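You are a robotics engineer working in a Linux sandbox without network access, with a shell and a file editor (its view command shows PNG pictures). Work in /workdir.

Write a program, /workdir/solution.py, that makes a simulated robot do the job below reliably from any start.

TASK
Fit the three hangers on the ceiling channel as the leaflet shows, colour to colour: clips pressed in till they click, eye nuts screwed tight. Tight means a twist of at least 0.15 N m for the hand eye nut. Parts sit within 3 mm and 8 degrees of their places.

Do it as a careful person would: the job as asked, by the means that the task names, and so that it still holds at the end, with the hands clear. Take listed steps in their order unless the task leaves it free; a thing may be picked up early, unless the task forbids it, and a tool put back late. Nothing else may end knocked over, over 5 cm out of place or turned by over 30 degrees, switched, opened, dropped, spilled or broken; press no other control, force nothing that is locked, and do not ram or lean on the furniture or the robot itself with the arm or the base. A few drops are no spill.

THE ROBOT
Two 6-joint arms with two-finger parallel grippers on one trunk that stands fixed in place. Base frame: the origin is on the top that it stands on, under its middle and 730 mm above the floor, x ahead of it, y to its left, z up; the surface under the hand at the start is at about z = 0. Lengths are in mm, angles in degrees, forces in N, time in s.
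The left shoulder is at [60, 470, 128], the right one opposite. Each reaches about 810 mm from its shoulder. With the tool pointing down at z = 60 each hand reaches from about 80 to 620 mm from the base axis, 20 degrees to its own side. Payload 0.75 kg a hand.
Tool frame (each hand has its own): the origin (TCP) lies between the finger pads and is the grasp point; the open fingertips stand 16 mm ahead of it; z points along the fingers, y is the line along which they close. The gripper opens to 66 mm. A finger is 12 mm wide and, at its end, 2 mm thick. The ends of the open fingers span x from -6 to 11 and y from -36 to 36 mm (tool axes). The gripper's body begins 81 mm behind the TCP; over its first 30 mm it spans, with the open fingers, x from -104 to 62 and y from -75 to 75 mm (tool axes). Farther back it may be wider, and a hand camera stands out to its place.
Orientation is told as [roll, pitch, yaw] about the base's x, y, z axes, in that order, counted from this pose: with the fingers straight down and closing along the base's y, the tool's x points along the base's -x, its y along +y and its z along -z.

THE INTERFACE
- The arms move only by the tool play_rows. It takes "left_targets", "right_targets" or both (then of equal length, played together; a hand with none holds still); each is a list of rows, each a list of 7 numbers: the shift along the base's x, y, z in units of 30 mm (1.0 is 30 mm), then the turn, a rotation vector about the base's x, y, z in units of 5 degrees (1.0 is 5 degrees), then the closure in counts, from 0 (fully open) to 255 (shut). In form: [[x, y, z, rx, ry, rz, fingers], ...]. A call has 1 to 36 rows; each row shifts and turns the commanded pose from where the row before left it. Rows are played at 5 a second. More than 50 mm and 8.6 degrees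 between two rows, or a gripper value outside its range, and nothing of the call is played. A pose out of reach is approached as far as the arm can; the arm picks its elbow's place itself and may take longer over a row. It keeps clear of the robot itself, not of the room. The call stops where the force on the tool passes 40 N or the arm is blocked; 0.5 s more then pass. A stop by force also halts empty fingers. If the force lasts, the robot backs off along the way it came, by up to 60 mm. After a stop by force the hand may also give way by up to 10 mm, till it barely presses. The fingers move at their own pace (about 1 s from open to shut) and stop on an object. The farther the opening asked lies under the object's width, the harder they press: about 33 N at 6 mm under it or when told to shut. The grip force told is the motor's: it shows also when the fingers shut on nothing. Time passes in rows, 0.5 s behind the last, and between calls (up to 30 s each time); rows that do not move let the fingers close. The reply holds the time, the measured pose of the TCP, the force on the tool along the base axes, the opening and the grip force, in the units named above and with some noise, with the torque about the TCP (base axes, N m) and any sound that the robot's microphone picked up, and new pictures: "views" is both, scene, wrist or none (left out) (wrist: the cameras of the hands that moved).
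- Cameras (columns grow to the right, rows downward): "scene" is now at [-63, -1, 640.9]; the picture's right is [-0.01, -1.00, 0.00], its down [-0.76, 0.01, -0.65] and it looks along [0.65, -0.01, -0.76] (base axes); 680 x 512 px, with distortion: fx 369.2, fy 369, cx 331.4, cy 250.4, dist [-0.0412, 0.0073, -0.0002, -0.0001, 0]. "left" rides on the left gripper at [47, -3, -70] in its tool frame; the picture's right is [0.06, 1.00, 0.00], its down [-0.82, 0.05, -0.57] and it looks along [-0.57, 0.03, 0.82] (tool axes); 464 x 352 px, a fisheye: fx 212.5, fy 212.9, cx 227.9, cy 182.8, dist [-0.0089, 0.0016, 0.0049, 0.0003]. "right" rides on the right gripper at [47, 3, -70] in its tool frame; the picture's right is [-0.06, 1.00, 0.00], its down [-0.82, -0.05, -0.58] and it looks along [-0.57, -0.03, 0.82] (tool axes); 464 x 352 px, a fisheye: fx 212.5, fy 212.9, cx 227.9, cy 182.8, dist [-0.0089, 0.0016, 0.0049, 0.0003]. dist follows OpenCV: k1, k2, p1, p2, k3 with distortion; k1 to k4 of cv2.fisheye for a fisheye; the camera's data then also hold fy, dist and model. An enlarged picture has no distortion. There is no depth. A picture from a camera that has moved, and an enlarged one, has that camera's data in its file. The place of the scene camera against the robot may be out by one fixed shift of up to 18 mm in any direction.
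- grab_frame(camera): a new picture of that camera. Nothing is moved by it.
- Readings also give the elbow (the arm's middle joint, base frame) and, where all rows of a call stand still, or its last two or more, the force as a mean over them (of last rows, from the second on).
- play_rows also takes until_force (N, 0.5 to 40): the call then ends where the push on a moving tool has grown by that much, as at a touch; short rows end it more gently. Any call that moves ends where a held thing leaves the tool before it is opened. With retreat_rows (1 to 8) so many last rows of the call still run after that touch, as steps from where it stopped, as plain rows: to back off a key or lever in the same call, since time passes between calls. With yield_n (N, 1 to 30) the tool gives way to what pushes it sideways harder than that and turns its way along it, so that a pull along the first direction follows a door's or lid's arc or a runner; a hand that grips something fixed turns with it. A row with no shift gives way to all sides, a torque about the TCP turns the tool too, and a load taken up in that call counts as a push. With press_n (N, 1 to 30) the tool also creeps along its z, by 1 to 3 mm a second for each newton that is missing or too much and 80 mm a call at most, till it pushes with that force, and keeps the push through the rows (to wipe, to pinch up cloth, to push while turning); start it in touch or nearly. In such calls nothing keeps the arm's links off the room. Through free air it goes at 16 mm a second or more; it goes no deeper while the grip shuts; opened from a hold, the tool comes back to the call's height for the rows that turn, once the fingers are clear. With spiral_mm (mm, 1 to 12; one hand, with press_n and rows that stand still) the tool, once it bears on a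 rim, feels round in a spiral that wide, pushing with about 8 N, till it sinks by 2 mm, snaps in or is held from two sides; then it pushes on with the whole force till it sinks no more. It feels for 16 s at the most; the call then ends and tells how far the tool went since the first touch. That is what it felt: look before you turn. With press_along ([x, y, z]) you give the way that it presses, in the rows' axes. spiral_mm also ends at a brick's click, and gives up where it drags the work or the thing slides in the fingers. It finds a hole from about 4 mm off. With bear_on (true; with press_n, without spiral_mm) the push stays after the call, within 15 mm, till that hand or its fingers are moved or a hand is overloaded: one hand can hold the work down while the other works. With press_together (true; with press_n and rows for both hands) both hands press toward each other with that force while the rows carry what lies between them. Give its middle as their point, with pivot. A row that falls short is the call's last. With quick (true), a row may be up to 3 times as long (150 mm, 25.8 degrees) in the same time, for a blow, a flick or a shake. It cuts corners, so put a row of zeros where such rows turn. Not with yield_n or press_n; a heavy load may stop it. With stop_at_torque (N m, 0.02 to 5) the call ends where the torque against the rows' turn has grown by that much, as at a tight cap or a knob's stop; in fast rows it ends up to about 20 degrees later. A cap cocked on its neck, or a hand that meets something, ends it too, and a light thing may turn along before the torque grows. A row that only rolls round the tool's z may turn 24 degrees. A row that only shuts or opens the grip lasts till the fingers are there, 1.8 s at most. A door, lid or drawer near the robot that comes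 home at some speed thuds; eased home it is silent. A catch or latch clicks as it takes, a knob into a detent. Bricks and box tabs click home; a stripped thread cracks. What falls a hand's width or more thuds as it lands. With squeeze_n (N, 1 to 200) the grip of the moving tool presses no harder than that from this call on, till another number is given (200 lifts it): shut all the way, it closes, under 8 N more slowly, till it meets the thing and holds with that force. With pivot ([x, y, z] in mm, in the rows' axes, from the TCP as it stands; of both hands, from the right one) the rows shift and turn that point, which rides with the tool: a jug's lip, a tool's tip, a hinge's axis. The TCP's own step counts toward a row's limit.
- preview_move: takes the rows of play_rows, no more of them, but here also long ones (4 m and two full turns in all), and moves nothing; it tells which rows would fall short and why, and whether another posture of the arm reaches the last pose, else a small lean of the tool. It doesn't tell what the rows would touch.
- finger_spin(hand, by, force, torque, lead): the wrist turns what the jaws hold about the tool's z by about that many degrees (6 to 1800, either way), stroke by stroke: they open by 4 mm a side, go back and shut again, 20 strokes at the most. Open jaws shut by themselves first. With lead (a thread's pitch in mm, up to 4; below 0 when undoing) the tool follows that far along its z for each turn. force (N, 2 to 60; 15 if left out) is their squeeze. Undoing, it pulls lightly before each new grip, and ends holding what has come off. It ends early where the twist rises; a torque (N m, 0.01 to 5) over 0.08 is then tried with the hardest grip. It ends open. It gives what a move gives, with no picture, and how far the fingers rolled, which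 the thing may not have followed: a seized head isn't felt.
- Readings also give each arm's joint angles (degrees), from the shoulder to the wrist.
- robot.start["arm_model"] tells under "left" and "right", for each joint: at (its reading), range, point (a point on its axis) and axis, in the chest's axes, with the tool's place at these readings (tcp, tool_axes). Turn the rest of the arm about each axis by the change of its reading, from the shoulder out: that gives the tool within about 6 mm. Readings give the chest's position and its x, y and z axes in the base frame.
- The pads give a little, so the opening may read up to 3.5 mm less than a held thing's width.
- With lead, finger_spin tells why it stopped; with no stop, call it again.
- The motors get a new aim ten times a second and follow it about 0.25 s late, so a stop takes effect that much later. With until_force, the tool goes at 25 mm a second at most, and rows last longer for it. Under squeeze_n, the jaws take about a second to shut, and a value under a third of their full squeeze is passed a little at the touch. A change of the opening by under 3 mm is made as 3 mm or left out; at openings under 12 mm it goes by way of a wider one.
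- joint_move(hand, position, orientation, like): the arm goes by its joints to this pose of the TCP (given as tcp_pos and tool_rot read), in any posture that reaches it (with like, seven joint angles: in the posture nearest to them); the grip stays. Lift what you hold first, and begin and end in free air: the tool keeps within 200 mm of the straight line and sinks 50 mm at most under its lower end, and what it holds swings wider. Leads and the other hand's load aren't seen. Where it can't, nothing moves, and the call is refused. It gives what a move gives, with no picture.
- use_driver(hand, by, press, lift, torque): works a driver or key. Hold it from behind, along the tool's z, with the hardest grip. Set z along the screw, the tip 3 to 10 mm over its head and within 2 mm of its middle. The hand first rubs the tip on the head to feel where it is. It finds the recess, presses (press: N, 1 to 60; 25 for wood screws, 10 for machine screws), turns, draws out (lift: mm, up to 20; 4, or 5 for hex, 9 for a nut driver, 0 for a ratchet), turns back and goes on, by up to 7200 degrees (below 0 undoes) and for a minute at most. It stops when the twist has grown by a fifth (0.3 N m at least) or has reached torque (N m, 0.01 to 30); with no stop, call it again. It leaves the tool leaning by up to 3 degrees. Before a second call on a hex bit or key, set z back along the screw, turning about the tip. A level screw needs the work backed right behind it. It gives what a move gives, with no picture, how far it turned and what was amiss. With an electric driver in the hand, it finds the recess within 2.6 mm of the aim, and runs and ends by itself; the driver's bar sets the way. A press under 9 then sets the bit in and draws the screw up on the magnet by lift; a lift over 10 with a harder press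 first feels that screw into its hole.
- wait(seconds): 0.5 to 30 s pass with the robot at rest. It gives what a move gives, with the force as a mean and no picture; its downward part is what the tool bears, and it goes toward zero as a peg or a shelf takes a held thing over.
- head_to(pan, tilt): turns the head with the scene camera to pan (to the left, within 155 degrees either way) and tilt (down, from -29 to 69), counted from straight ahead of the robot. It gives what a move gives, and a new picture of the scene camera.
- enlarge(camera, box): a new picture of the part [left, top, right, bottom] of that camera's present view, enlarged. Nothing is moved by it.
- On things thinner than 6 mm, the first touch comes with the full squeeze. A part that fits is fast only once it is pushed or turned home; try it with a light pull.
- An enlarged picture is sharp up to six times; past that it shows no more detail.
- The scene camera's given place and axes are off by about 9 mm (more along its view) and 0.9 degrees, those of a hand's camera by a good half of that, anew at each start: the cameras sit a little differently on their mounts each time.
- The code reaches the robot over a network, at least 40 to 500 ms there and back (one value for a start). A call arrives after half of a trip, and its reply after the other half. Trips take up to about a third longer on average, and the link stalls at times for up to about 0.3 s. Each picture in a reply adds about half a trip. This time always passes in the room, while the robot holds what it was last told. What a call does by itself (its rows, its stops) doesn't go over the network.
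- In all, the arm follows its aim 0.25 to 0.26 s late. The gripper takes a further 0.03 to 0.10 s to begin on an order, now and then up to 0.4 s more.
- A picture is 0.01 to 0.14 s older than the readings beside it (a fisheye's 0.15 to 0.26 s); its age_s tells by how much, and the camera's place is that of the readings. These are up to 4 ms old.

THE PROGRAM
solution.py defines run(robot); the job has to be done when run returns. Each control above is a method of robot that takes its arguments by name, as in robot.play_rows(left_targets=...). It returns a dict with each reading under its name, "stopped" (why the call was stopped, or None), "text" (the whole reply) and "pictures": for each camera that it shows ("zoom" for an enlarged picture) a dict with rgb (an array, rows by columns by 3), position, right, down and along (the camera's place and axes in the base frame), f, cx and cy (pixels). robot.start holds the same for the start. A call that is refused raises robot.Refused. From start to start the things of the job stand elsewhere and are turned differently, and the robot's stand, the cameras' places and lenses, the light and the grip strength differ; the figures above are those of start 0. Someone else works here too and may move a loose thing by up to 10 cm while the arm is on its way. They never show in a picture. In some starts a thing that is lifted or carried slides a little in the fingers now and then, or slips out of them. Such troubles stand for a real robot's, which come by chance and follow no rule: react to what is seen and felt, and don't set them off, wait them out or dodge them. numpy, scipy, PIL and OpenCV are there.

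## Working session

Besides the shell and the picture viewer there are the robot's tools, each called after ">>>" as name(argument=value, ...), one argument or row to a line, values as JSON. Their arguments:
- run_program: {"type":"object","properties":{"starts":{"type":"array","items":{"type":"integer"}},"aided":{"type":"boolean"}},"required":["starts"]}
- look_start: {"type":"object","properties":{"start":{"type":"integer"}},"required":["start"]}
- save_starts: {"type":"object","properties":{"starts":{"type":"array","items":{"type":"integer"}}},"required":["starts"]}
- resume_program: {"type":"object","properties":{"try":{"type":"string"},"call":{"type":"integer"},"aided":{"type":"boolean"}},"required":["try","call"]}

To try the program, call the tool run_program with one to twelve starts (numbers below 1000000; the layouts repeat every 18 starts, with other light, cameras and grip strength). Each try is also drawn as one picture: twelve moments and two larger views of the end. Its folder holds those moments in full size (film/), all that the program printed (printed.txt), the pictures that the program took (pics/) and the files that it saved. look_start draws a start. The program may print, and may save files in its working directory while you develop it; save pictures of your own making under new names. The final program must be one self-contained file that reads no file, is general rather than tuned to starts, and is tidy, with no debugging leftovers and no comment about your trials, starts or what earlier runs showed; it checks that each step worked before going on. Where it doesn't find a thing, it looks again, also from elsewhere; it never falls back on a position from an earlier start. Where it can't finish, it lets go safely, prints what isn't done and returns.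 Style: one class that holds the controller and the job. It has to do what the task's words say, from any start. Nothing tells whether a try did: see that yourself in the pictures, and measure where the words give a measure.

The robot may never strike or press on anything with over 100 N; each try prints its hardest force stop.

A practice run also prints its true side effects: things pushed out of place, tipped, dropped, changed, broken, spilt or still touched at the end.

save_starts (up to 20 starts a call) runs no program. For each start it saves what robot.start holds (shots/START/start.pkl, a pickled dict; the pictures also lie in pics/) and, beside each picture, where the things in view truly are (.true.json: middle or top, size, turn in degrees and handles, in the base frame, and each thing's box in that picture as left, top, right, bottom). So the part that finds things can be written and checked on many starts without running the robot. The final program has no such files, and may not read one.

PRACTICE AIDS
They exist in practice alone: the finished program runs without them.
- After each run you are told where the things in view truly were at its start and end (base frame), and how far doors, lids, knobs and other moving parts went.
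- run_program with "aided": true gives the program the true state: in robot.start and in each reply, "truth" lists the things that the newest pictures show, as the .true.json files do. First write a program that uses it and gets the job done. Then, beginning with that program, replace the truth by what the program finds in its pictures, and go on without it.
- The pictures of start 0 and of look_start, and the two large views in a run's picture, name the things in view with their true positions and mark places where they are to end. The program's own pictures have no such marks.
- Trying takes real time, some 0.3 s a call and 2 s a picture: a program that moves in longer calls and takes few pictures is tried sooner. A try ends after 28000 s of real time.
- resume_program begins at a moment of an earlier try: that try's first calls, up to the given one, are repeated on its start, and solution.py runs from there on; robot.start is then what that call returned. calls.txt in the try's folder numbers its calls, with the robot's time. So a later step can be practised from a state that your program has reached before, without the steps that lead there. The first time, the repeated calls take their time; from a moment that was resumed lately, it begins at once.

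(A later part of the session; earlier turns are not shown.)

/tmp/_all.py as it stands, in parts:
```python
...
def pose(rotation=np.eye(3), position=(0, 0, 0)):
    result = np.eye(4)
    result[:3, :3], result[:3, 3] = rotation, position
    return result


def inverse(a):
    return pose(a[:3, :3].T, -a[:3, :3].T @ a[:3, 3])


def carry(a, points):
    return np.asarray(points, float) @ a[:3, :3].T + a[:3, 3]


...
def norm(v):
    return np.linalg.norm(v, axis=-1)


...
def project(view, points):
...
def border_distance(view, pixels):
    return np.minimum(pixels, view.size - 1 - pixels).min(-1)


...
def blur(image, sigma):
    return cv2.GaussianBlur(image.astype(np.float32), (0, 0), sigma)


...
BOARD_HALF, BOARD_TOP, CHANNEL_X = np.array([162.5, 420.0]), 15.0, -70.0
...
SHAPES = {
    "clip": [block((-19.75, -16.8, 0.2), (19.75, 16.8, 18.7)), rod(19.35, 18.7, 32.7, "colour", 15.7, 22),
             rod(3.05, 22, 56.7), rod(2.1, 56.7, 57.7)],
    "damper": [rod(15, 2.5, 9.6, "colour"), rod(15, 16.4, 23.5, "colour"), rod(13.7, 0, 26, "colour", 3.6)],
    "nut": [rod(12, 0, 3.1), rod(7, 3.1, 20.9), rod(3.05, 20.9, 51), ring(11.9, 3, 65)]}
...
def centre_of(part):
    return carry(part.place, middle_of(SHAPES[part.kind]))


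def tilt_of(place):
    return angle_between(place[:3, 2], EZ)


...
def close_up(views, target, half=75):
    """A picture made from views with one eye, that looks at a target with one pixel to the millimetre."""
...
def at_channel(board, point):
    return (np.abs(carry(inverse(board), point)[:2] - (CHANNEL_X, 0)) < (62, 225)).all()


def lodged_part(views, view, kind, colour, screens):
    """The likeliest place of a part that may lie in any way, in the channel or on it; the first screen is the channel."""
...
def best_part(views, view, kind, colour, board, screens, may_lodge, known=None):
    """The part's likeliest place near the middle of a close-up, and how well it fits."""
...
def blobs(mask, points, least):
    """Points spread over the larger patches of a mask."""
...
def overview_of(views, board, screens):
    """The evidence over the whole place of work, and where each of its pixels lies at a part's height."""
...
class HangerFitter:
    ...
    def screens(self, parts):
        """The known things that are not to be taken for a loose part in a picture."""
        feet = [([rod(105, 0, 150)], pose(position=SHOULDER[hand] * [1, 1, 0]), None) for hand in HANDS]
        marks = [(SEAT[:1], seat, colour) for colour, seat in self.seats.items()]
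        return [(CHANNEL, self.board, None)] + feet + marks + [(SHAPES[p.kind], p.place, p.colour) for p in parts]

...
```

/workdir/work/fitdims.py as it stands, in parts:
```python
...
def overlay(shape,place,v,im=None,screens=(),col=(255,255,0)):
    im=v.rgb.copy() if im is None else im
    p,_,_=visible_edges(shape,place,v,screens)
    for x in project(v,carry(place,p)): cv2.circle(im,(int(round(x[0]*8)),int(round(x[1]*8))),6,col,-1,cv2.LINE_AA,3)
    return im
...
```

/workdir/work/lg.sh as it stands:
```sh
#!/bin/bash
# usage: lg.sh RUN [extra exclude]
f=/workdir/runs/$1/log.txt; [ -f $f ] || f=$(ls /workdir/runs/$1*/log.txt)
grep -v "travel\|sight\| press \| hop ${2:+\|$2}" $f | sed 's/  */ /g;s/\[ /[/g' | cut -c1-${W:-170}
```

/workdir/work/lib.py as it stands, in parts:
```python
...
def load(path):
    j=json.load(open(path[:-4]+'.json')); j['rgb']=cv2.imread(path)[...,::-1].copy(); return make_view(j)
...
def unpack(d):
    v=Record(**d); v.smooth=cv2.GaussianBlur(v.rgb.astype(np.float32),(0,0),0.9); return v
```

>>> run_program(
  starts=[1,2,3,5,7,8],
  aided=true,
)

```text
start 1: the program ran to its end; ended at 3024 s after 1094 calls; force stops 0; side effects: none; picture: runs/039_start1/film.png
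truly, at the start (base frame, mm): rubber damper middle [457.0, -141.0, 28.0], turned 102.0 degrees; rubber damper middle [491.0, -205.0, 28.0], turned -17.0 degrees; rubber damper middle [465.0, 44.0, 28.0], turned -98.0 degrees; hanger clip middle [199.0, -86.0, 36.0], turned 15.0 degrees; hand eye nut middle [204.0, -363.0, 20.0], turned 66.0 degrees; hanger clip middle [418.0, 302.0, 36.0], turned -17.0 degrees; hand eye nut middle [451.0, -430.0, 22.0], turned 158.0 degrees; hanger clip middle [325.0, 156.0, 36.0], turned -132.0 degrees; hand eye nut middle [341.0, -469.0, 22.0], turned 102.0 degrees; orange work t-shirt middle [542.0, 449.0, 44.0], its own corners (two of the hem, then the upper outer ends) [[550.0, 355.0, 4.0], [523.0, 459.0, 2.0], [671.0, 368.0, 12.0], [483.0, 380.0, 1.0]], the middle of its top edge [574.0, 559.0, 4.0], 12% lying open
truly, at the end (base frame, mm): rubber damper middle [278.0, 16.0, 52.0], turned -9.0 degrees; rubber damper middle [277.0, -93.0, 52.0], turned -88.0 degrees; rubber damper middle [277.0, -203.0, 52.0], turned -138.0 degrees; hanger clip middle [278.0, 17.0, 46.0], turned -89.0 degrees; hand eye nut middle [278.0, -203.0, 105.0], turned 140.0 degrees; hanger clip middle [278.0, -93.0, 46.0], turned -89.0 degrees; hand eye nut middle [284.0, -266.0, 29.0], turned -176.0 degrees; hanger clip middle [278.0, -203.0, 46.0], turned -90.0 degrees; hand eye nut middle [278.0, 17.0, 105.0], turned -14.0 degrees; orange work t-shirt middle [543.0, 448.0, 43.0], its own corners (two of the hem, then the upper outer ends) [[550.0, 355.0, 3.0], [523.0, 459.0, 2.0], [672.0, 369.0, 12.0], [483.0, 380.0, 1.0]], the middle of its top edge [574.0, 559.0, 4.0], 12% lying open
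green clip: the clip has slipped out of the fingers
blue clip: the clip has slipped out of the fingers
green clip: the arm does not get where it is sent
blue clip: the fingers did not close on the clip as they should
green clip: the clip is no longer where it was seen
blue clip: the fingers did not close on the clip as they should
green clip: the arm does not get where it is sent
green damper: the damper has slipped out of the fingers
blue damper: the damper has slipped out of the fingers
green nut: the nut has slipped out of the fingers
blue nut: the nut has slipped out of the fingers
blue nut: the nut is no longer where it was seen
blue nut: the nut is no longer where it was seen
blue nut: the nut is no longer where it was seen
blue nut: the nut is no longer where it was seen
blue nut: the nut is no longer where it was seen
stopping: not every nut could be fitted
not done: blue nut

start 2: the program ran to its end; ended at 1201 s after 489 calls; force stops 0; side effects: none; picture: runs/039_start2/film.png
truly, at the start (base frame, mm): rubber damper middle [407.0, -266.0, 28.0], turned 152.0 degrees; rubber damper middle [377.0, 94.0, 28.0], turned -40.0 degrees; rubber damper middle [435.0, 99.0, 28.0], turned -80.0 degrees; hanger clip middle [115.0, 184.0, 29.0], turned 73.0 degrees; hand eye nut middle [220.0, -364.0, 22.0], turned -147.0 degrees; hanger clip middle [437.0, 284.0, 36.0], turned 103.0 degrees; hand eye nut middle [383.0, -358.0, 22.0], turned -75.0 degrees; hanger clip middle [444.0, 157.0, 36.0], turned 28.0 degrees; hand eye nut middle [474.0, -321.0, 22.0], turned -165.0 degrees; orange work t-shirt middle [542.0, 449.0, 44.0], its own corners (two of the hem, then the upper outer ends) [[550.0, 355.0, 4.0], [523.0, 459.0, 2.0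], [671.0, 368.0, 12.0], [483.0, 380.0, 1.0]], the middle of its top edge [574.0, 559.0, 4.0], 12% lying open; ceiling channel middle [278.0, -93.0, 24.0], turned -90.0 degrees; hanger kit board middle [348.0, -93.0, 14.0], turned -90.0 degrees
truly, at the end (base frame, mm): rubber damper middle [278.0, 18.0, 52.0], turned -8.0 degrees; rubber damper middle [276.0, -253.0, 31.0], turned -89.0 degrees; rubber damper middle [278.0, -203.0, 52.0], turned -139.0 degrees; hanger clip middle [278.0, 17.0, 46.0], turned 90.0 degrees; hand eye nut middle [220.0, -364.0, 22.0], turned -147.0 degrees; hanger clip middle [278.0, -93.0, 46.0], turned 90.0 degrees; hand eye nut middle [383.0, -358.0, 22.0], turned -75.0 degrees; hanger clip middle [278.0, -203.0, 46.0], turned 90.0 degrees; hand eye nut middle [474.0, -321.0, 22.0], turned -165.0 degrees; orange work t-shirt middle [542.0, 449.0, 44.0], its own corners (two of the hem, then the upper outer ends) [[550.0, 355.0, 4.0], [523.0, 459.0, 2.0], [671.0, 368.0, 12.0], [483.0, 380.0, 1.0]], the middle of its top edge [574.0, 559.0, 4.0], 12% lying open
blue clip: the clip has slipped out of the fingers
red clip: the clip has slipped out of the fingers
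green damper: the damper has slipped out of the fingers
blue damper: the damper has slipped out of the fingers
blue damper: the damper is no longer where it was seen
blue damper: the damper is no longer where it was seen
blue damper: a damper lies where no hand can take it
blue damper: the damper is no longer where it was seen
blue damper: a damper lies where no hand can take it
stopping: not every damper could be fitted
not done: blue damper, green nut, blue nut, red nut

start 3: the program ran to its end; ended at 1461 s after 566 calls; force stops 0; side effects: none; picture: runs/039_start3/film.png
truly, at the start (base frame, mm): rubber damper middle [419.0, -141.0, 28.0], turned 61.0 degrees; rubber damper middle [382.0, -235.0, 28.0], turned 75.0 degrees; rubber damper middle [436.0, -63.0, 28.0], turned -15.0 degrees; hanger clip middle [199.0, -44.0, 36.0], turned 32.0 degrees; hand eye nut middle [223.0, -103.0, 22.0], turned -20.0 degrees; hanger clip middle [427.0, 236.0, 36.0], turned -172.0 degrees; hand eye nut middle [390.0, -320.0, 22.0], turned 79.0 degrees; hanger clip middle [447.0, 151.0, 36.0], turned -135.0 degrees; hand eye nut middle [342.0, -366.0, 22.0], turned 112.0 degrees; orange work t-shirt middle [542.0, 449.0, 44.0], its own corners (two of the hem, then the upper outer ends) [[550.0, 355.0, 4.0], [523.0, 459.0, 2.0], [671.0, 368.0, 12.0], [483.0, 380.0, 1.0]], the middle of its top edge [574.0, 559.0, 4.0], 12% lying open; ceiling channel middle [278.0, -93.0, 24.0], turned -90.0 degrees; hanger kit board middle [348.0, -93.0, 14.0], turned -90.0 degrees
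truly, at the end (base frame, mm): rubber damper middle [280.0, -32.0, 31.0], turned 94.0 degrees; rubber damper middle [278.0, -94.0, 52.0], turned 179.0 degrees; rubber damper middle [278.0, -203.0, 52.0], turned -18.0 degrees; hanger clip middle [277.0, 17.0, 46.0], turned 90.0 degrees; hand eye nut middle [222.0, -103.0, 22.0], turned -20.0 degrees; hanger clip middle [277.0, -93.0, 46.0], turned 89.0 degrees; hand eye nut middle [390.0, -320.0, 22.0], turned 79.0 degrees; hanger clip middle [277.0, -203.0, 46.0], turned -90.0 degrees; hand eye nut middle [342.0, -366.0, 22.0], turned 112.0 degrees; orange work t-shirt middle [542.0, 449.0, 44.0], its own corners (two of the hem, then the upper outer ends) [[550.0, 355.0, 4.0], [523.0, 459.0, 2.0], [671.0, 368.0, 12.0], [483.0, 380.0, 1.0]], the middle of its top edge [574.0, 559.0, 4.0], 12% lying open
green clip: the clip has slipped out of the fingers
red clip: the clip has slipped out of the fingers
green damper: the damper has slipped out of the fingers
blue damper: the damper has slipped out of the fingers
green damper: the damper is no longer where it was seen
blue damper: the damper does not show in one place
green damper: a damper lies where no hand can take it
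green damper: the arm does not get where it is sent
green damper: the arm does not get where it is sent
green damper: no damper is to be seen where a hand can take it
stopping: not every damper could be fitted
not done: green damper, green nut, blue nut, red nut

start 5: the program ran to its end; ended at 2302 s after 1109 calls; force stops 0; side effects: none; picture: runs/039_start5/film.png
truly, at the start (base frame, mm): rubber damper middle [431.0, -197.0, 28.0], turned 150.0 degrees; rubber damper middle [468.0, -141.0, 28.0], turned -35.0 degrees; rubber damper middle [365.0, -52.0, 28.0], turned -4.0 degrees; hanger clip middle [183.0, 153.0, 36.0], turned -113.0 degrees; hand eye nut middle [191.0, -363.0, 22.0], turned 4.0 degrees; hanger clip middle [365.0, 303.0, 36.0], turned -154.0 degrees; hand eye nut middle [325.0, -363.0, 22.0], turned 116.0 degrees; hanger clip middle [328.0, 197.0, 36.0], turned 155.0 degrees; hand eye nut middle [455.0, -347.0, 22.0], turned 138.0 degrees; orange work t-shirt middle [542.0, 449.0, 44.0], its own corners (two of the hem, then the upper outer ends) [[550.0, 355.0, 4.0], [523.0, 459.0, 2.0], [671.0, 368.0, 12.0], [483.0, 380.0, 1.0]], the middle of its top edge [574.0, 559.0, 4.0], 12% lying open; ceiling channel middle [278.0, -93.0, 24.0], turned -90.0 degrees; hanger kit board middle [348.0, -93.0, 14.0], turned -90.0 degrees
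truly, at the end (base frame, mm): rubber damper middle [278.0, 16.0, 52.0], turned -66.0 degrees; rubber damper middle [278.0, -94.0, 52.0], turned 114.0 degrees; rubber damper middle [278.0, -204.0, 52.0], turned -9.0 degrees; hanger clip middle [278.0, 17.0, 46.0], turned -90.0 degrees; hand eye nut middle [278.0, -203.0, 105.0], turned 149.0 degrees; hanger clip middle [278.0, -93.0, 46.0], turned 90.0 degrees; hand eye nut middle [315.0, -22.0, 31.0], turned -105.0 degrees; hanger clip middle [278.0, -203.0, 46.0], turned -91.0 degrees; hand eye nut middle [278.0, 17.0, 105.0], turned 177.0 degrees; orange work t-shirt middle [542.0, 449.0, 44.0], its own corners (two of the hem, then the upper outer ends) [[550.0, 355.0, 4.0], [523.0, 459.0, 2.0], [671.0, 368.0, 12.0], [483.0, 380.0, 1.0]], the middle of its top edge [574.0, 559.0, 4.0], 12% lying open
green clip: the clip has slipped out of the fingers
blue clip: the clip has slipped out of the fingers
green clip: the clip does not come to stand where it can be taken
green damper: the damper has slipped out of the fingers
blue damper: the damper has slipped out of the fingers
red damper: the damper is no longer where it was seen
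green nut: the nut has slipped out of the fingers
blue nut: the nut has slipped out of the fingers
blue nut: no nut is to be seen where a hand can take it
blue nut: no nut is to be seen where a hand can take it
blue nut: no nut is to be seen where a hand can take it
blue nut: no nut is to be seen where a hand can take it
blue nut: no nut is to be seen where a hand can take it
stopping: not every nut could be fitted
not done: blue nut

start 7: the program ran to its end; ended at 3025 s after 1299 calls; force stops 0; side effects: none; picture: runs/039_start7/film.png
truly, at the start (base frame, mm): rubber damper middle [464.0, -11.0, 28.0], turned -178.0 degrees; rubber damper middle [378.0, 109.0, 28.0], turned -174.0 degrees; rubber damper middle [434.0, -244.0, 28.0], turned -102.0 degrees; hanger clip middle [209.0, 76.0, 36.0], turned 91.0 degrees; hand eye nut middle [213.0, -274.0, 22.0], turned 153.0 degrees; hanger clip middle [456.0, 224.0, 36.0], turned 60.0 degrees; hand eye nut middle [453.0, -413.0, 22.0], turned -35.0 degrees; hanger clip middle [389.0, 213.0, 36.0], turned -69.0 degrees; hand eye nut middle [393.0, -363.0, 22.0], turned -90.0 degrees; orange work t-shirt middle [542.0, 449.0, 44.0], its own corners (two of the hem, then the upper outer ends) [[550.0, 355.0, 4.0], [523.0, 459.0, 2.0], [671.0, 368.0, 12.0], [483.0, 380.0, 1.0]], the middle of its top edge [574.0, 559.0, 4.0], 12% lying open
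truly, at the end (base frame, mm): rubber damper middle [277.0, 16.0, 52.0], turned -76.0 degrees; rubber damper middle [278.0, -93.0, 52.0], turned 32.0 degrees; rubber damper middle [277.0, -204.0, 52.0], turned -83.0 degrees; hanger clip middle [278.0, 16.0, 46.0], turned 91.0 degrees; hand eye nut middle [278.0, -94.0, 105.0], turned -12.0 degrees; hanger clip middle [278.0, -94.0, 46.0], turned 90.0 degrees; hand eye nut middle [278.0, -204.0, 105.0], turned 10.0 degrees; hanger clip middle [278.0, -204.0, 46.0], turned 90.0 degrees; hand eye nut middle [272.0, -51.0, 37.0], turned -82.0 degrees; orange work t-shirt middle [542.0, 449.0, 44.0], its own corners (two of the hem, then the upper outer ends) [[550.0, 355.0, 4.0], [523.0, 459.0, 2.0], [671.0, 368.0, 12.0], [483.0, 380.0, 1.0]], the middle of its top edge [574.0, 559.0, 4.0], 12% lying open
green clip: the clip has slipped out of the fingers
blue clip: the clip has slipped out of the fingers
red clip: the clip has slipped out of the fingers
green clip: the clip has slipped out of the fingers
green clip: the arm does not get where it is sent
drawing back: play_rows was refused: row 1 steps farther than a row can; nothing moved
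green damper: the damper has slipped out of the fingers
blue damper: the damper has slipped out of the fingers
green nut: the nut has slipped out of the fingers
blue nut: the nut has slipped out of the fingers
red nut: the nut has slipped out of the fingers
green nut: the nut is no longer where it was seen
blue nut: the nut has slipped out of the fingers
green nut: the nut is no longer where it was seen
blue nut: the nut is no longer where it was seen
green nut: the nut is no longer where it was seen
blue nut: the nut is no longer where it was seen
green nut: the nut does not show in one place
blue nut: the nut is no longer where it was seen
green nut: the nut has slipped out of the fingers
stopping: not every nut could be fitted
not done: green nut

start 8: the program ran to its end; ended at 3363 s after 1616 calls; force stops 0; side effects: none; picture: runs/039_start8/film.png
truly, at the start (base frame, mm): rubber damper middle [340.0, 27.0, 28.0], turned -174.0 degrees; rubber damper middle [432.0, -25.0, 28.0], turned -77.0 degrees; rubber damper middle [361.0, 76.0, 28.0], turned 44.0 degrees; hanger clip middle [266.0, 140.0, 36.0], turned 134.0 degrees; hand eye nut middle [244.0, -315.0, 26.0], turned 26.0 degrees; hanger clip middle [433.0, 280.0, 36.0], turned -75.0 degrees; hand eye nut middle [302.0, -411.0, 22.0], turned -82.0 degrees; hanger clip middle [484.0, 179.0, 36.0], turned 43.0 degrees; hand eye nut middle [364.0, -445.0, 22.0], turned -71.0 degrees; orange work t-shirt middle [542.0, 449.0, 44.0], its own corners (two of the hem, then the upper outer ends) [[550.0, 355.0, 4.0], [523.0, 459.0, 2.0], [671.0, 368.0, 12.0], [483.0, 380.0, 1.0]], the middle of its top edge [574.0, 559.0, 4.0], 12% lying open; ceiling channel middle [278.0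, -93.0, 24.0], turned -90.0 degrees; hanger kit board middle [348.0, -93.0, 14.0], turned -90.0 degrees
truly, at the end (base frame, mm): rubber damper middle [277.0, 16.0, 52.0], turned -75.0 degrees; rubber damper middle [277.0, -94.0, 52.0], turned -79.0 degrees; rubber damper middle [277.0, -204.0, 52.0], turned 11.0 degrees; hanger clip middle [278.0, 16.0, 46.0], turned 90.0 degrees; hand eye nut middle [278.0, -94.0, 105.0], turned 143.0 degrees; hanger clip middle [278.0, -94.0, 46.0], turned -90.0 degrees; hand eye nut middle [278.0, 16.0, 105.0], turned -8.0 degrees; hanger clip middle [278.0, -204.0, 46.0], turned -90.0 degrees; hand eye nut middle [278.0, -204.0, 105.0], turned -28.0 degrees; orange work t-shirt middle [542.0, 449.0, 44.0], its own corners (two of the hem, then the upper outer ends) [[550.0, 355.0, 4.0], [523.0, 459.0, 2.0], [671.0, 368.0, 12.0], [483.0, 380.0, 1.0]], the middle of its top edge [574.0, 559.0, 4.0], 12% lying open
green clip: the clip has slipped out of the fingers
blue clip: the clip has slipped out of the fingers
red clip: the clip does not come to stand where it can be taken
green clip: the clip has slipped out of the fingers
blue clip: the clip has slipped out of the fingers
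red clip: the clip does not come to stand where it can be taken
blue clip: the clip has slipped out of the fingers
red clip: the clip has slipped out of the fingers
green damper: the damper has slipped out of the fingers
blue damper: the damper has slipped out of the fingers
green damper: the damper does not show between the fingers as it should
green damper: the damper has slipped out of the fingers
green nut: the nut has slipped out of the fingers
blue nut: the nut is no longer where it was seen
red nut: the nut has slipped out of the fingers
green nut: the nut sits askew in the fingers
green nut: the nut is no longer where it was seen
all three hangers are fitted and their nuts are tight
```

```bash
cd /workdir && cp work/good_038.py solution.py && for s in 1 2 3 5 7 8; do echo "=== $s"; grep "DROP\|SETBACK\|truth\|DONE" runs/039_start$s/log.txt | sed 's/  */ /g;s/\[ /[/g;s/hanger clip/C/g;s/rubber damper/D/g;s/hand eye nut/N/g;s/\.//g' | awk '{ $2=""; print }' | sed -E 's/C \[27[78] -?[0-9]+ 46\] [01];//g; s/D \[27[78] -?[0-9]+ 52\] [0-9];//g; s/N \[27[78] -?[0-9]+ 105\] [0-9];//g' | grep -v "slipped out\|DONE" | sed 's/  */ /g' | cut -c1-110 | awk 'NF>2' | uniq -f1 | head -24; done
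```

```text
=== 1
74 DROP clip green [289 -28 86] tilt 0
84 truth C [286 -47 49] 41;
115 DROP clip blue [265 14 100] tilt 81
124 truth C [286 -47 49] 41; C [271 0 53] 57;
192 SETBACK clip green the arm does not get where it is sent
203 truth C [286 -44 49] 41; C [271 1 53] 57; C [279 -203 46] 0;
218 SETBACK clip blue the fingers did not close on the clip as they should
227 truth C [286 -44 49] 41; C [271 2 53] 56; C [279 -203 46] 0;
257 truth C [286 -24 51] 30; C [278 26 48] 9; C [279 -202 46] 0;
262 SETBACK clip green the clip is no longer where it was seen
271 truth C [286 -24 51] 30; C [278 26 48] 9; C [279 -202 46] 0;
297 SETBACK clip blue the fingers did not close on the clip as they should
306 truth C [286 -24 51] 30; C [278 26 48] 9; 
318 SETBACK clip green the arm does not get where it is sent
328 truth C [277 26 48] 9; 
450 DROP damper green [296 -16 96] tilt 0
459 truth D [281 -34 30] 0; 
478 DROP damper blue [275 -26 92] tilt 0
488 truth D [281 -34 30] 0; 
700 DROP nut None [273 -120 91] tilt 93
709 truth N [255 -142 36] 77; 
728 DROP nut None [301 -243 91] tilt 97
737 truth N [255 -142 36] 77; N [285 -267 30] 90; 
1010 SETBACK nut blue the nut is no longer where it was seen
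=== 2
79 DROP clip blue [269 -49 94] tilt 81
105 DROP clip red [316 39 104] tilt 82
242 DROP damper green [310 18 85] tilt 0
295 DROP damper blue [306 -277 95] tilt 0
304 truth D [276 -253 31] 90; 
411 SETBACK damper blue the damper is no longer where it was seen
420 truth D [278 18 52] 180; D [276 -253 31] 90; 
425 SETBACK damper blue the damper is no longer where it was seen
434 truth D [278 18 52] 180; D [276 -253 31] 90; 
445 SETBACK damper blue a damper lies where no hand can take it
454 truth D [278 18 52] 180; D [276 -253 31] 90; 
459 SETBACK damper blue the damper is no longer where it was seen
468 truth D [278 18 52] 180; D [276 -253 31] 90; 
479 SETBACK damper blue a damper lies where no hand can take it
488 truth D [278 18 52] 180; D [276 -253 31] 90; 
=== 3
18 truth C [199 -44 36] 81; N [223 -103 22] 97;
49 DROP clip green [236 -73 106] tilt 79
58 truth N [222 -103 22] 97;
146 DROP clip red [262 -24 90] tilt 80
155 truth N [222 -103 22] 97; 
266 DROP damper green [268 -27 71] tilt 0
275 truth D [273 -31 31] 90; N [222 -103 22] 97; 
291 DROP damper blue [245 -13 90] tilt 0
300 truth D [273 -32 31] 90; D [267 -15 53] 32; N [222 -103 22] 97; 
350 SETBACK damper green the damper is no longer where it was seen
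359 truth D [273 -32 31] 90; D [267 -15 53] 32; N [222 -103 22] 97; 
380 SETBACK damper blue the damper does not show in one place
389 truth D [273 -32 31] 90; D [267 -15 53] 32; N [222 -103 22] 97; 
407 SETBACK damper green a damper lies where no hand can take it
416 truth D [273 -32 31] 90; D [267 -15 53] 32; N [222 -103 22] 97; 
517 SETBACK damper green the arm does not get where it is sent
528 truth D [275 -34 31] 90; N [222 -103 22] 97; 
546 SETBACK damper green the arm does not get where it is sent
557 truth D [280 -32 31] 90; N [222 -103 22] 97; 
557 SETBACK damper green no damper is to be seen where a hand can take it
565 truth D [280 -32 31] 90; N [222 -103 22] 97; 
=== 5
50 DROP clip green [292 -131 103] tilt 80
60 truth C [323 -109 35] 90;
78 DROP clip blue [260 8 76] tilt 80
88 truth C [323 -109 35] 90; C [271 -34 51] 40;
299 SETBACK clip green the clip does not come to stand where it can be taken
309 truth C [271 -35 51] 40; 
420 DROP damper green [247 -35 75] tilt 0
429 truth D [235 -26 29] 90; 
446 DROP damper blue [249 -62 89] tilt 0
455 truth D [235 -26 29] 90; D [234 -68 29] 90; 
460 SETBACK damper red the damper is no longer where it was seen
469 truth D [235 -26 29] 90; D [234 -68 29] 90; 
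493 truth D [235 2 29] 90; D [234 -68 29] 90; 
693 truth D [277 16 52] 180; D [278 -94 52] 180; 
733 DROP nut None [258 -29 120] tilt 0
742 truth D [277 16 52] 180; D [278 -94 52] 180; N [311 -42 32] 112; 
766 DROP nut None [279 -48 96] tilt 113
775 truth D [277 16 52] 180; D [278 -94 52] 180; N [310 -23 32] 113; 
1067 SETBACK nut blue no nut is to be seen where a hand can take it
1076 truth D [278 16 52] 180; D [278 -94 52] 180; N [315 -22 31] 110; 
1076 SETBACK nut blue no nut is to be seen where a hand can take it
1084 truth D [278 16 52] 180; D [278 -94 52] 180; N [315 -22 31] 110; 
1084 SETBACK nut blue no nut is to be seen where a hand can take it
1092 truth D [278 16 52] 180; D [278 -94 52] 180; N [315 -22 31] 110; 
=== 7
18 truth N [213 -274 22] 97;
73 DROP clip green [250 -41 109] tilt 0
82 truth C [215 -35 35] 90; N [213 -274 22] 97;
121 DROP clip blue [290 -10 98] tilt 80
130 truth C [215 -35 35] 90; N [213 -274 22] 97; C [286 -28 49] 41;
193 truth C [215 -35 35] 90; N [213 -274 22] 97; C [286 -28 49] 41; C [287 -176 49] 60;
243 truth N [213 -274 22] 97; C [286 -28 49] 41; C [286 -175 49] 59;
369 SETBACK clip green the arm does not get where it is sent
394 truth N [213 -274 22] 97; 
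477 DROP damper green [291 -22 97] tilt 0
486 truth D [316 -11 29] 90; N [213 -274 22] 97; 
505 DROP damper blue [260 63 78] tilt 0
515 truth D [316 -11 29] 90; D [277 74 35] 71; N [213 -274 22] 97; 
706 truth N [213 -274 22] 97; 
746 DROP nut None [296 -144 68] tilt 89
755 truth N [309 -145 32] 113; 
773 DROP nut None [264 -49 64] tilt 96
783 truth N [310 -145 32] 113; N [271 -51 37] 95;
789 SETBACK nut green the nut is no longer where it was seen
799 truth N [310 -145 32] 113; N [271 -51 37] 95;
959 truth N [313 -145 31] 111; N [271 -51 37] 95;
965 SETBACK nut green the nut is no longer where it was seen
975 truth N [313 -145 31] 111; N [271 -51 37] 95;
1010 SETBACK nut blue the nut is no longer where it was seen
=== 8
18 truth N [244 -315 26] 92;
48 DROP clip green [289 -6 90] tilt 80
57 truth C [286 -18 52] 32; N [244 -315 26] 92;
133 DROP clip blue [258 -164 100] tilt 0
142 truth C [286 -18 52] 32; N [244 -315 26] 92; C [285 -155 48] 45;
279 SETBACK clip red the clip does not come to stand where it can be taken
288 truth C [286 -18 52] 32; N [244 -315 26] 92; C [285 -155 48] 45;
313 truth N [244 -315 26] 92; C [286 -155 48] 45;
336 truth N [244 -315 26] 92; C [285 -156 48] 47;
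470 SETBACK clip red the clip does not come to stand where it can be taken
479 truth N [244 -315 26] 92; C [285 -156 48] 47;
536 truth N [244 -315 26] 92; C [285 -155 48] 45;
679 truth N [244 -315 26] 92; 
697 DROP damper green [259 -17 96] tilt 1
707 truth N [244 -315 26] 92; 
751 DROP damper blue [298 -241 96] tilt 0
760 truth N [244 -315 26] 92; 
836 SETBACK damper green the damper does not show between the fingers as it should
860 truth N [244 -315 26] 92; 
989 truth D [222 -43 28] 180; D [278 -94 52] 180; N [244 -315 26] 92; 
1030 truth D [277 16 52] 180; D [277 -94 52] 180; N [244 -315 26] 92; 
1074 DROP nut None [255 -144 119] tilt 0
1083 truth D [277 16 52] 180; D [277 -94 52] 180; N [303 -137 35] 105; 
1088 SETBACK nut blue the nut is no longer where it was seen
```

```bash
cd /workdir && for s in 1 5 7; do echo "=== $s"; W=175 bash work/lg.sh 039_start$s "truth\|twist\|search" | tail -22 | grep -v WALL | head -16; done
```

```text
=== 1
1019 2719.8 scan nut None [527. 30.] 103 0.37; @4426
1020 2719.8 plan nut None shove 3 right 28.8 [47. 43. 66. -10. 49. -157.] [0. 44. 0.] [517. -19. 16.] 
1026 2765.7 inspect nut [0.53 -0.63 -0.5 ] tilt 104.7 fit 0.31 o066
1026 2765.7 SETBACK nut blue the nut is no longer where it was seen 
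1035 2784.0 scan nut None [528. 327.] 102 0.35; @4510
1036 2784.0 plan nut blue stage 1 right 1.4 4.4 [78. 46. 66. 1. 103. 4.] [17. 31. 108. 81. 67. -134.] [433. -144. 15.] w 6 
1036 2784.0 plan nut blue stage 2 left 4.8 9.5 [-26. 46. 62. 20. 97. -135.] [-74. 29. 95. -39. 31. 55.] [143. -77. 24.] w 14 
1042 2827.3 inspect nut [-0.22 -0.53 0.06] tilt 104.3 fit 0.29 o067
1042 2827.3 SETBACK nut blue the nut is no longer where it was seen 
1050 2840.4 scan nut None [527. -36.] 103 0.35; @4675
1051 2840.4 plan nut None shove 3 right 29.6 [41. 34. 82. -8. 40. -163.] [0. 44. 0.] [517. -85. 16.] 
1058 2881.8 inspect nut [11.9 36.35 -2.11] tilt 88.9 fit 0.31 o068
1058 2881.8 SETBACK nut blue the nut is no longer where it was seen 
1067 2899.7 scan @4755
1074 2933.2 plan nut None shove 3 right 14.0 [35. 17. 107. 13. 78. 30.] [-0. -43. 0.] [305. -230. 36.] 
1079 2956.6 inspect nut [-1.28 25.13 -24.78] tilt 95.7 fit 0.37 o070
=== 5
 979 2005.8 inspect nut [-1.45 0.48 1.82] tilt 0.1 fit 0.67 o069
 979 2005.8 plan nut green stage 0 right 0.0 3.6 [40. 25. 83. 3. 72. 9.] [65. 38. 51. 3. 90. -160.] [272. 13. 66.] w 6 
 987 2021.1 closed 5.2 32.8 [-0.15 -0.24 0.23 0.01 -0.4 -0.05] 
 992 2033.9 grip nut [-0.9 -0.04 -0.04 0.13 -0.44 0. ] 0.58 o070
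 993 2033.9 hanger 2 [-0.04 -1.96 0.51 0.03 0.01 -0.31] 0.72 o071
 996 2043.9 attempt [0. 0. 0.] [0.19 1.15 -7.02 0.12 -0.07 -0.25] [-0.7, -2.9, -0.8] 
 997 2045.0 height -5.2 
1056 2163.4 STOPPED stopped in row 6 (right hand): the torque grew by the amount asked; the commanded pose is now the measured one [-1.6, -0.3, 0.0] [0.04, 0.01, -0.09] 
1062 2170.9 tight 
1067 2176.7 nut [0.34 0.9 1.02 -0.07 -0.14 6.62] 0.77 [0.52 0.55 0.54 0.57 0.59 0.76 0.77 0.56 0.56 0.54 0.53 0.48] o072
1067 2176.7 DONE nut green @3495
1067 2176.7 SETBACK nut blue no nut is to be seen where a hand can take it 
1075 2186.2 scan nut None [517. 10.] 90 0.43; @3530
1076 2186.2 SETBACK nut blue no nut is to be seen where a hand can take it 
1083 2211.4 scan nut None [517. 10.] 90 0.43; @3575
1084 2211.4 SETBACK nut blue no nut is to be seen where a hand can take it 
=== 7
1172 2797.7 set down [-1.01 -1.7 0.09 -0.28 0.23 -0.07] 
1174 2800.9 plan nut blue stage 1 right 1.2 3.0 [55. 45. 65. -29. 89. -56.] [12. 24. 115. 82. 62. -132.] [412. -197. 15.] w 6 
1179 2806.2 inspect nut [0.45 -1.09 -2.2 ] tilt 97.2 fit 0.69 o076
1179 2806.2 plan nut blue stage 1 right 1.2 3.0 [55. 45. 67. -29. 87. -56.] [57. 44. 78. -49. 97. 131.] [412. -197. 15.] w 6 
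1187 2820.4 closed 4.8 29.9 [-1.09 -1.61 -0.35 0.61 0.69 -0.81] 
1192 2832.3 grip nut [-3.34 0.04 3.89 0.03 5.09 -0.07] 0.78 o077
1197 2839.7 set down [-0.29 -0.79 0. -0.36 -0.13 -0.19] 
1199 2842.9 plan nut blue stage 0 right 0.0 2.1 [36. 22. 88. 2. 71. 9.] [59. 17. 86. 2. 78. -160.] [272. -92. 66.] w 6 
1204 2852.3 inspect nut [-1.73 3.23 0.83] tilt 0.2 fit 0.64 o078
1204 2852.3 plan nut blue stage 0 right 0.0 2.1 [37. 22. 88. 2. 71. -6.] [59. 17. 86. 2. 78. -160.] [272. -92. 66.] w 6 
1209 2858.0 inspect nut [-0.03 -0.02 1.13] tilt 0.2 fit 0.67 o079
1209 2858.0 plan nut blue stage 0 right 0.0 2.1 [37. 22. 88. 2. 71. -6.] [59. 17. 86. 2. 78. -160.] [272. -92. 66.] w 6 
1218 2874.3 closed 5.1 29.7 [0.53 -0.36 -0.75 -0.17 0.18 0.6 ] 
1223 2886.0 grip nut [2.61 -0.1 1.79 0.51 1.79 0.03] 0.67 o080
1224 2886.0 hanger 2 [-0.08 -1.41 0.21 -0.26 -0. -0.12] 0.74 o081
1228 2897.7 attempt [0. 0. 0.] [0.46 -0.04 -7.81 0.13 -0.04 0.42] [-0.1, -0.7, -0.4] 
```

```bash
cd /workdir && cat > work/t_39.py <<'EOF'
import sys; sys.path.insert(0,'/workdir/work'); from fitdims import *
def show(ims,n,name='a'):
    ims=list(ims)
    while len(ims)%n: ims.append(0*ims[0])
    cv2.imwrite(f'/workdir/work/{name}.png',np.vstack([np.hstack(ims[i:i+n]) for i in range(0,len(ims),n)])[...,::-1])
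def scan_of(s,n=-1,run='039'):
    p=sorted(glob.glob(f'/workdir/runs/{run}_start{s}/scan*.pkl'))[n if n<0 else n-1]
    d,parts,v,truth=pickle.load(open(p,'rb'))
    f=HangerFitter(Record(start=pickle.load(open('/workdir/shots/0/start.pkl','rb'))))
    for k in ('board','seats','floor','scene','fixtures','cloth'): setattr(f,k,d[k])
    f.parts=parts; T=truth['things'] if isinstance(truth,dict) else truth
    M=f.board@inverse(pose(position=(347.5,-43 if s%18 in(11,15) else -93,0)))
    T=[Record(kind=t['name'].split()[-1],centre=carry(M,np.array(t['centre'])),tilt=t['tilt'],yaw=t['yaw']) for t in T if t['name'].split()[-1] in SHAPES]
    return f,[unpack(x) for x in v],T
def crop(views,p,part=None,r=70,size=330):
    v=max(views,key=lambda w:border_distance(w,project(w,p))); x,y=project(v,p).astype(int)
    im=v.rgb if part is None else overlay(SHAPES[part.kind],part.place,v)
    return cv2.resize(cv2.copyMakeBorder(im,r,r,r,r,0)[y:y+2*r,x:x+2*r],(size,size),interpolation=cv2.INTER_CUBIC)
if __name__=='__main__':
    ims=[]
    for s,n in ((1,-1),(5,-1),(7,-1),(2,-1),(3,-1)):
        f,views,T=scan_of(s,n)
        for t in T:
            if at_channel(f.board,t.centre) and t.tilt>20 and t.tilt<170: print(s,t.kind,t.centre.round(),t.tilt); ims.append(crop(views,t.centre))
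    f,views,T=scan_of(5,-1); ims.append(crop(views,np.array([517.,10,20])))
    show(ims,3)
EOF
python3 work/t_39.py
```

```text
1 nut [ 300. -247.   29.] 95
5 nut [310. -27.  31.] 110
7 nut [332. -89.  22.] 97
7 nut [266. -50.  37.] 95
2 damper [ 288. -279.   31.] 90
3 damper [256. -25.  31.] 90
3 nut [198. -96.  22.] 97
```

View /workdir/work/a.png

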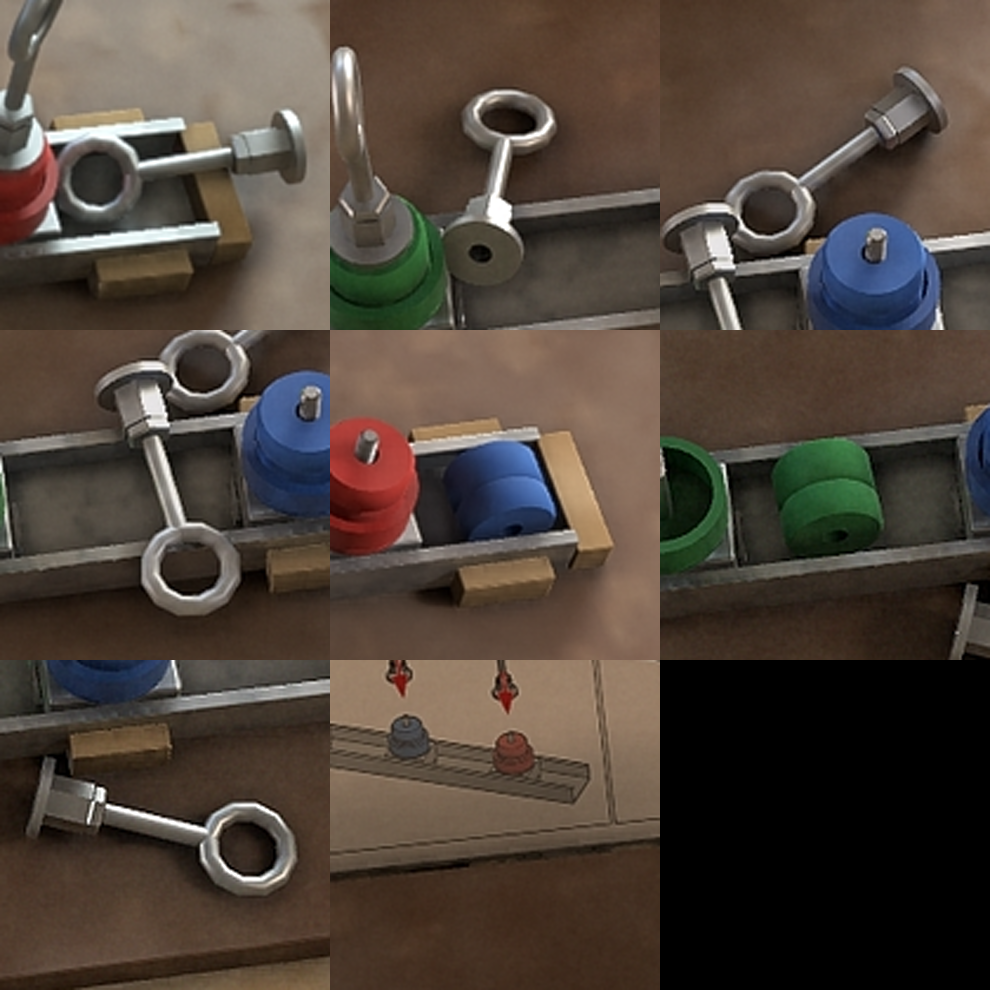

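```bash
cd /workdir && cat > work/t_40.py <<'EOF'
import sys; sys.path.insert(0,'/workdir/work'); from t_39 import *
def cases(kind,starts=(1,2,3,5,7,8),run='039'):
    for s in starts:
        seen=[]
        for n in range(1,len(glob.glob(f'/workdir/runs/{run}_start{s}/scan*.pkl'))+1):
            f,views,T=scan_of(s,n,run)
            for t in T:
                off=carry(inverse(f.board),t.centre)[0]-CHANNEL_X
                if t.kind==kind and at_channel(f.board,t.centre) and abs(off)<42 and t.centre[2]>24 and t.centre[2]<70 and not (kind!='nut' and t.tilt%180<3 and t.centre[2]>44) and all(norm(t.centre-c)>8 for c in seen):
                    seen.append(t.centre); yield s,n,f,views,t
if __name__=='__main__':
    ims=[]
    for s,n,f,views,t in cases('nut'):
        known=[p for p in f.parts if p.on or p.kind!='nut' or norm(centre_of(p)-t.centre)>30 and centre_of(p)[0]<500]; sc=f.screens(known)
        _,ev,at=overview_of(views,f.board,sc); m=np.minimum(blur(ev["metal"], 1), 3 * blur(norm(ev["edges"]), 3) - 1)
        seeds=blobs(m>0.2,at,200); d=min([norm((x-t.centre)[:2]) for x in seeds]+[999])
        v=close_up(views,t.centre+[5,-6,0]); a=best_part(views,v,'nut',None,f.board,sc,False); t0=time.time(); q=lodged_part(views,v,'nut',None,sc)
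        print(s,n,t.centre.round(),t.tilt,'seed %.0f'%d,'plain %.2f'%a.fit,'lodged fit %.2f share %.2f edges %.2f tilt %.0f'%(q.fit,q.share,2*(q.fit+.1)-q.share,tilt_of(q.place)),(centre_of(q)-t.centre).round(),'%.1fs'%(time.time()-t0))
        ims.append(crop(views,t.centre,q,size=250))
    show(ims,4)
EOF
python3 work/t_40.py
```

```text
1 14 [ 270. -123.   36.] 77 seed 30 plain 0.27 lodged fit 0.42 share 0.39 edges 0.66 tilt 75 [-6.  1. 10.] 5.9s
1 15 [ 300. -248.   30.] 90 seed 36 plain 0.00 lodged fit 0.40 share 0.34 edges 0.67 tilt 103 [-1. -2.  0.] 6.2s
5 11 [306. -47.  32.] 112 seed 16 plain 0.32 lodged fit 0.44 share 0.44 edges 0.64 tilt 113 [-4.  0.  4.] 5.5s
5 12 [304. -28.  32.] 113 seed 16 plain 0.31 lodged fit 0.40 share 0.38 edges 0.62 tilt 113 [-4.  0.  4.] 5.9s
7 13 [ 304. -144.   32.] 113 seed 17 plain 0.30 lodged fit 0.44 share 0.39 edges 0.68 tilt 113 [-3.  1.  4.] 6.1s
7 14 [266. -50.  37.] 95 seed 46 plain 0.53 lodged fit 0.49 share 0.37 edges 0.80 tilt 94 [ 3. -1. -4.] 5.9s
8 1 [ 242. -320.   26.] 92 seed 13 plain 0.41 lodged fit 0.39 share 0.44 edges 0.54 tilt 92 [-5.  4.  7.] 5.9s
8 16 [ 300. -142.   35.] 105 seed 22 plain 0.00 lodged fit 0.41 share 0.33 edges 0.69 tilt 105 [-5.  1.  5.] 5.5s
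8 18 [242. -31.  32.] 112 seed 25 plain 0.52 lodged fit 0.48 share 0.43 edges 0.74 tilt 120 [-2.  1.  4.] 5.6s
```

View /workdir/work/a.png

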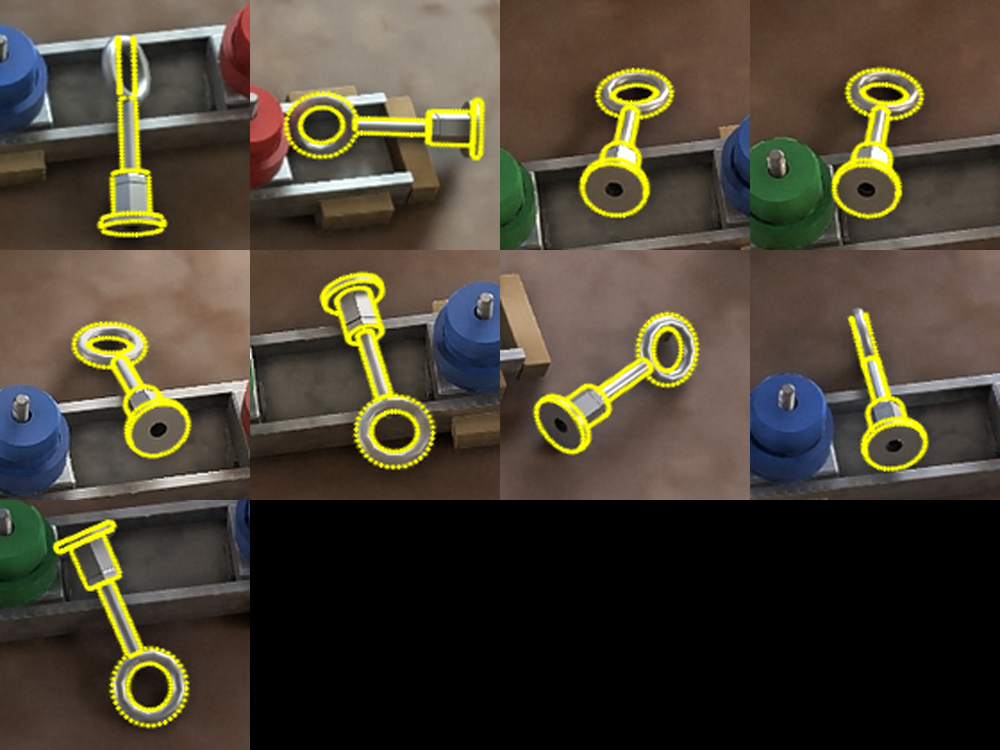

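```bash
cd /workdir && for s in 7 8; do echo "== $s"; grep -B3 "SETBACK nut.*\(no longer\|one place\)" runs/039_start$s/log.txt | grep "inspect\|SETB" | sed 's/  */ /g' | cut -c1-100; done; echo; grep "scan nut\|scan @" runs/039_start7/log.txt | sed 's/  */ /g;s/nut None//g' | cut -c1-140;  echo; for s in 1 3 7; do grep -B4 "SETBACK.*does not get\|refused" runs/039_start$s/log.txt | sed 's/  */ /g' | cut -c1-170 | grep -v sight; done
```

```text
== 7
 789 1715.3 inspect nut [ 0.5 -0.22 -0.77] tilt 113.5 fit 0.35 o052
 789 1715.3 SETBACK nut green the nut is no longer where it was seen 
 965 2134.1 inspect nut [ 0.75 0.48 -0.83] tilt 105.3 fit 0.34 o061
 965 2134.1 SETBACK nut green the nut is no longer where it was seen 
1010 2285.2 inspect nut [-0.48 0.15 0.35] tilt 106.1 fit 0.32 o064
1010 2285.2 SETBACK nut blue the nut is no longer where it was seen 
1027 2348.8 inspect nut [ 0.3 -0.61 -0.41] tilt 104.6 fit 0.31 o065
1027 2348.8 SETBACK nut green the nut is no longer where it was seen 
1044 2411.4 inspect nut [ 0.58 0.08 -0.6 ] tilt 100.6 fit 0.29 o066
1044 2411.4 SETBACK nut blue the nut is no longer where it was seen 
1076 2499.3 inspect nut [ 0.3 -0.43 -0.31] tilt 102.4 fit 0.39 o070
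1076 2499.3 SETBACK nut green the nut does not show in one place 
1117 2642.6 inspect nut [ 0.45 0.28 -0.42] tilt 101.3 fit 0.32 o072
1117 2642.6 SETBACK nut blue the nut is no longer where it was seen 
== 8
1088 2238.6 inspect nut [ 3.58 -1.17 -4.81] tilt 104.9 fit 0.34 o079
1088 2238.6 SETBACK nut blue the nut is no longer where it was seen 
1483 3057.3 inspect nut [-0.76 0.14 1.7 ] tilt 112.6 fit 0.36 o101
1483 3057.3 SETBACK nut green the nut is no longer where it was seen 

 705 1458.2 scan  [ 206. -274.] 100 0.66;  [ 448. -413.] 95 0.57;  [ 387. -363.] 94 0.55; @2285
 729 1526.9 scan  [ 190. -254.] 90 0.62;  [ 448. -413.] 95 0.57;  [ 387. -363.] 94 0.55; @2393
 754 1593.1 scan  [ 448. -413.] 95 0.57;  [ 387. -363.] 94 0.55;  [506. -3.] 104 0.53; @2499
 782 1670.2 scan  [ 448. -413.] 95 0.56;  [506. -5.] 105 0.52;  [ 301. -143.] 113 0.44; @2634
 798 1735.7 scan  [ 448. -413.] 95 0.56;  [506. -5.] 105 0.54;  [506. 70.] 102 0.45; @2759
 823 1809.3 scan  [506. -12.] 104 0.51;  [ 411. -445.] 96 0.47;  [506. 64.] 103 0.44; @2904
 958 2087.6 scan  [506. -3.] 106 0.53;  [506. 75.] 105 0.43; @3476
 974 2149.6 scan  [506. -0.] 103 0.46;  [506. 76.] 102 0.44; @3575
1003 2238.1 scan  [506. -2.] 105 0.46;  [506. 71.] 103 0.43; @3712
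1019 2300.8 scan  [506. 58.] 102 0.44;  [506. 75.] 105 0.43; @3814
1036 2363.8 scan  [506. -2.] 105 0.38;  [506. -63.] 102 0.41; @3923
1053 2427.2 scan  [ 506. -107.] 102 0.42;  [506. 58.] 102 0.37; @4037
1085 2515.7 scan  [506. -1.] 103 0.41;  [506. 76.] 103 0.37; @4183
1110 2596.0 scan  [ 506. -107.] 102 0.42;  [506. 70.] 102 0.36; @4300
1126 2655.8 scan  [506. -2.] 104 0.38;  [ 303. -143.] 111 0.37; @4393
1150 2729.4 scan  [332. -90.] 93 0.60;  [506. -2.] 105 0.38; @4509

 186 502.5 inspect clip [ 1.55 0.15 -3.52] tilt 41.8 fit 0.47 o010
 186 502.5 plan clip None shove 3 right 14.4 [ 74. 17. 107. -27. 42. 63.] [43. 0. 0.] [259. -29. 36.] 
 191 522.8 hop [-0.57 -0.71 -0.28 0.13 0.5 0.33] [-0.3, 0.1, 1.1] 
 192 525.5 SETBACK clip green the arm does not get where it is sent 
--
 312 966.0 inspect clip [ 1.13 0.64 -1.4 ] tilt 30.1 fit 0.60 o018
 312 966.0 plan clip None shove 3 right 15.8 [52. 50. 48. 19. 98. 53.] [-45. 0. 0.] [328. -5. 36.] 
 317 988.1 hop [-0.5 0.62 -0.32 -0.48 0.01 -0.11] [0.7, 1.0, 0.9] 
 318 991.0 SETBACK clip green the arm does not get where it is sent 
 508 1285.3 inspect damper [ 0.58 4.02 -4.53] tilt 92.2 fit 0.49 o043
 508 1285.3 plan damper None shove 3 right 16.1 [60. 32. 76. 3. 71. 60.] [-43. 0. 0.] [272. -24. 36.] 
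 516 1307.5 hop [-0.17 -0.02 -0.25 -0.05 -0.01 0.01] [-1.6, -0.5, -0.4] 
 517 1310.6 SETBACK damper green the arm does not get where it is sent 
--
 539 1369.1 inspect damper [0.19 0.06 0.09] tilt 91.4 fit 0.49 o045
 539 1369.1 plan damper None shove 3 left 17.5 [ -60. 30. 84. -17. 45. -140.] [-43. 0. 0.] [272. -27. 36.] 
 544 1385.6 hop [-0.65 -0.1 -1.77 0.13 0.18 0.11] [0.2, -1.2, 1.6] 
 545 1388.7 hop [ 0.24 -0.09 0.84 0.03 -0.18 -0.02] [0.1, 0.6, 1.4] 
 546 1391.7 SETBACK damper green the arm does not get where it is sent 
 363 793.6 hop [ 1.92 -1.12 -5.77 -0.49 -2.09 1.73] [-0.7, -0.3, -0.8] 
 364 794.4 hop [ 1.91 -1.3 -5.97 -0.5 -2.16 1.66] [-0.4, -0.1, -2.1] 
 365 795.2 hop [ 1.91 -1.49 -6.17 -0.5 -2.15 1.66] [-0.2, 0.3, -0.8] 
 367 797.4 closed 34.9 30.5 [ 0.83 -2.54 -7.39 -0.83 -2.12 2.08] 
 369 802.4 SETBACK clip green the arm does not get where it is sent 
```

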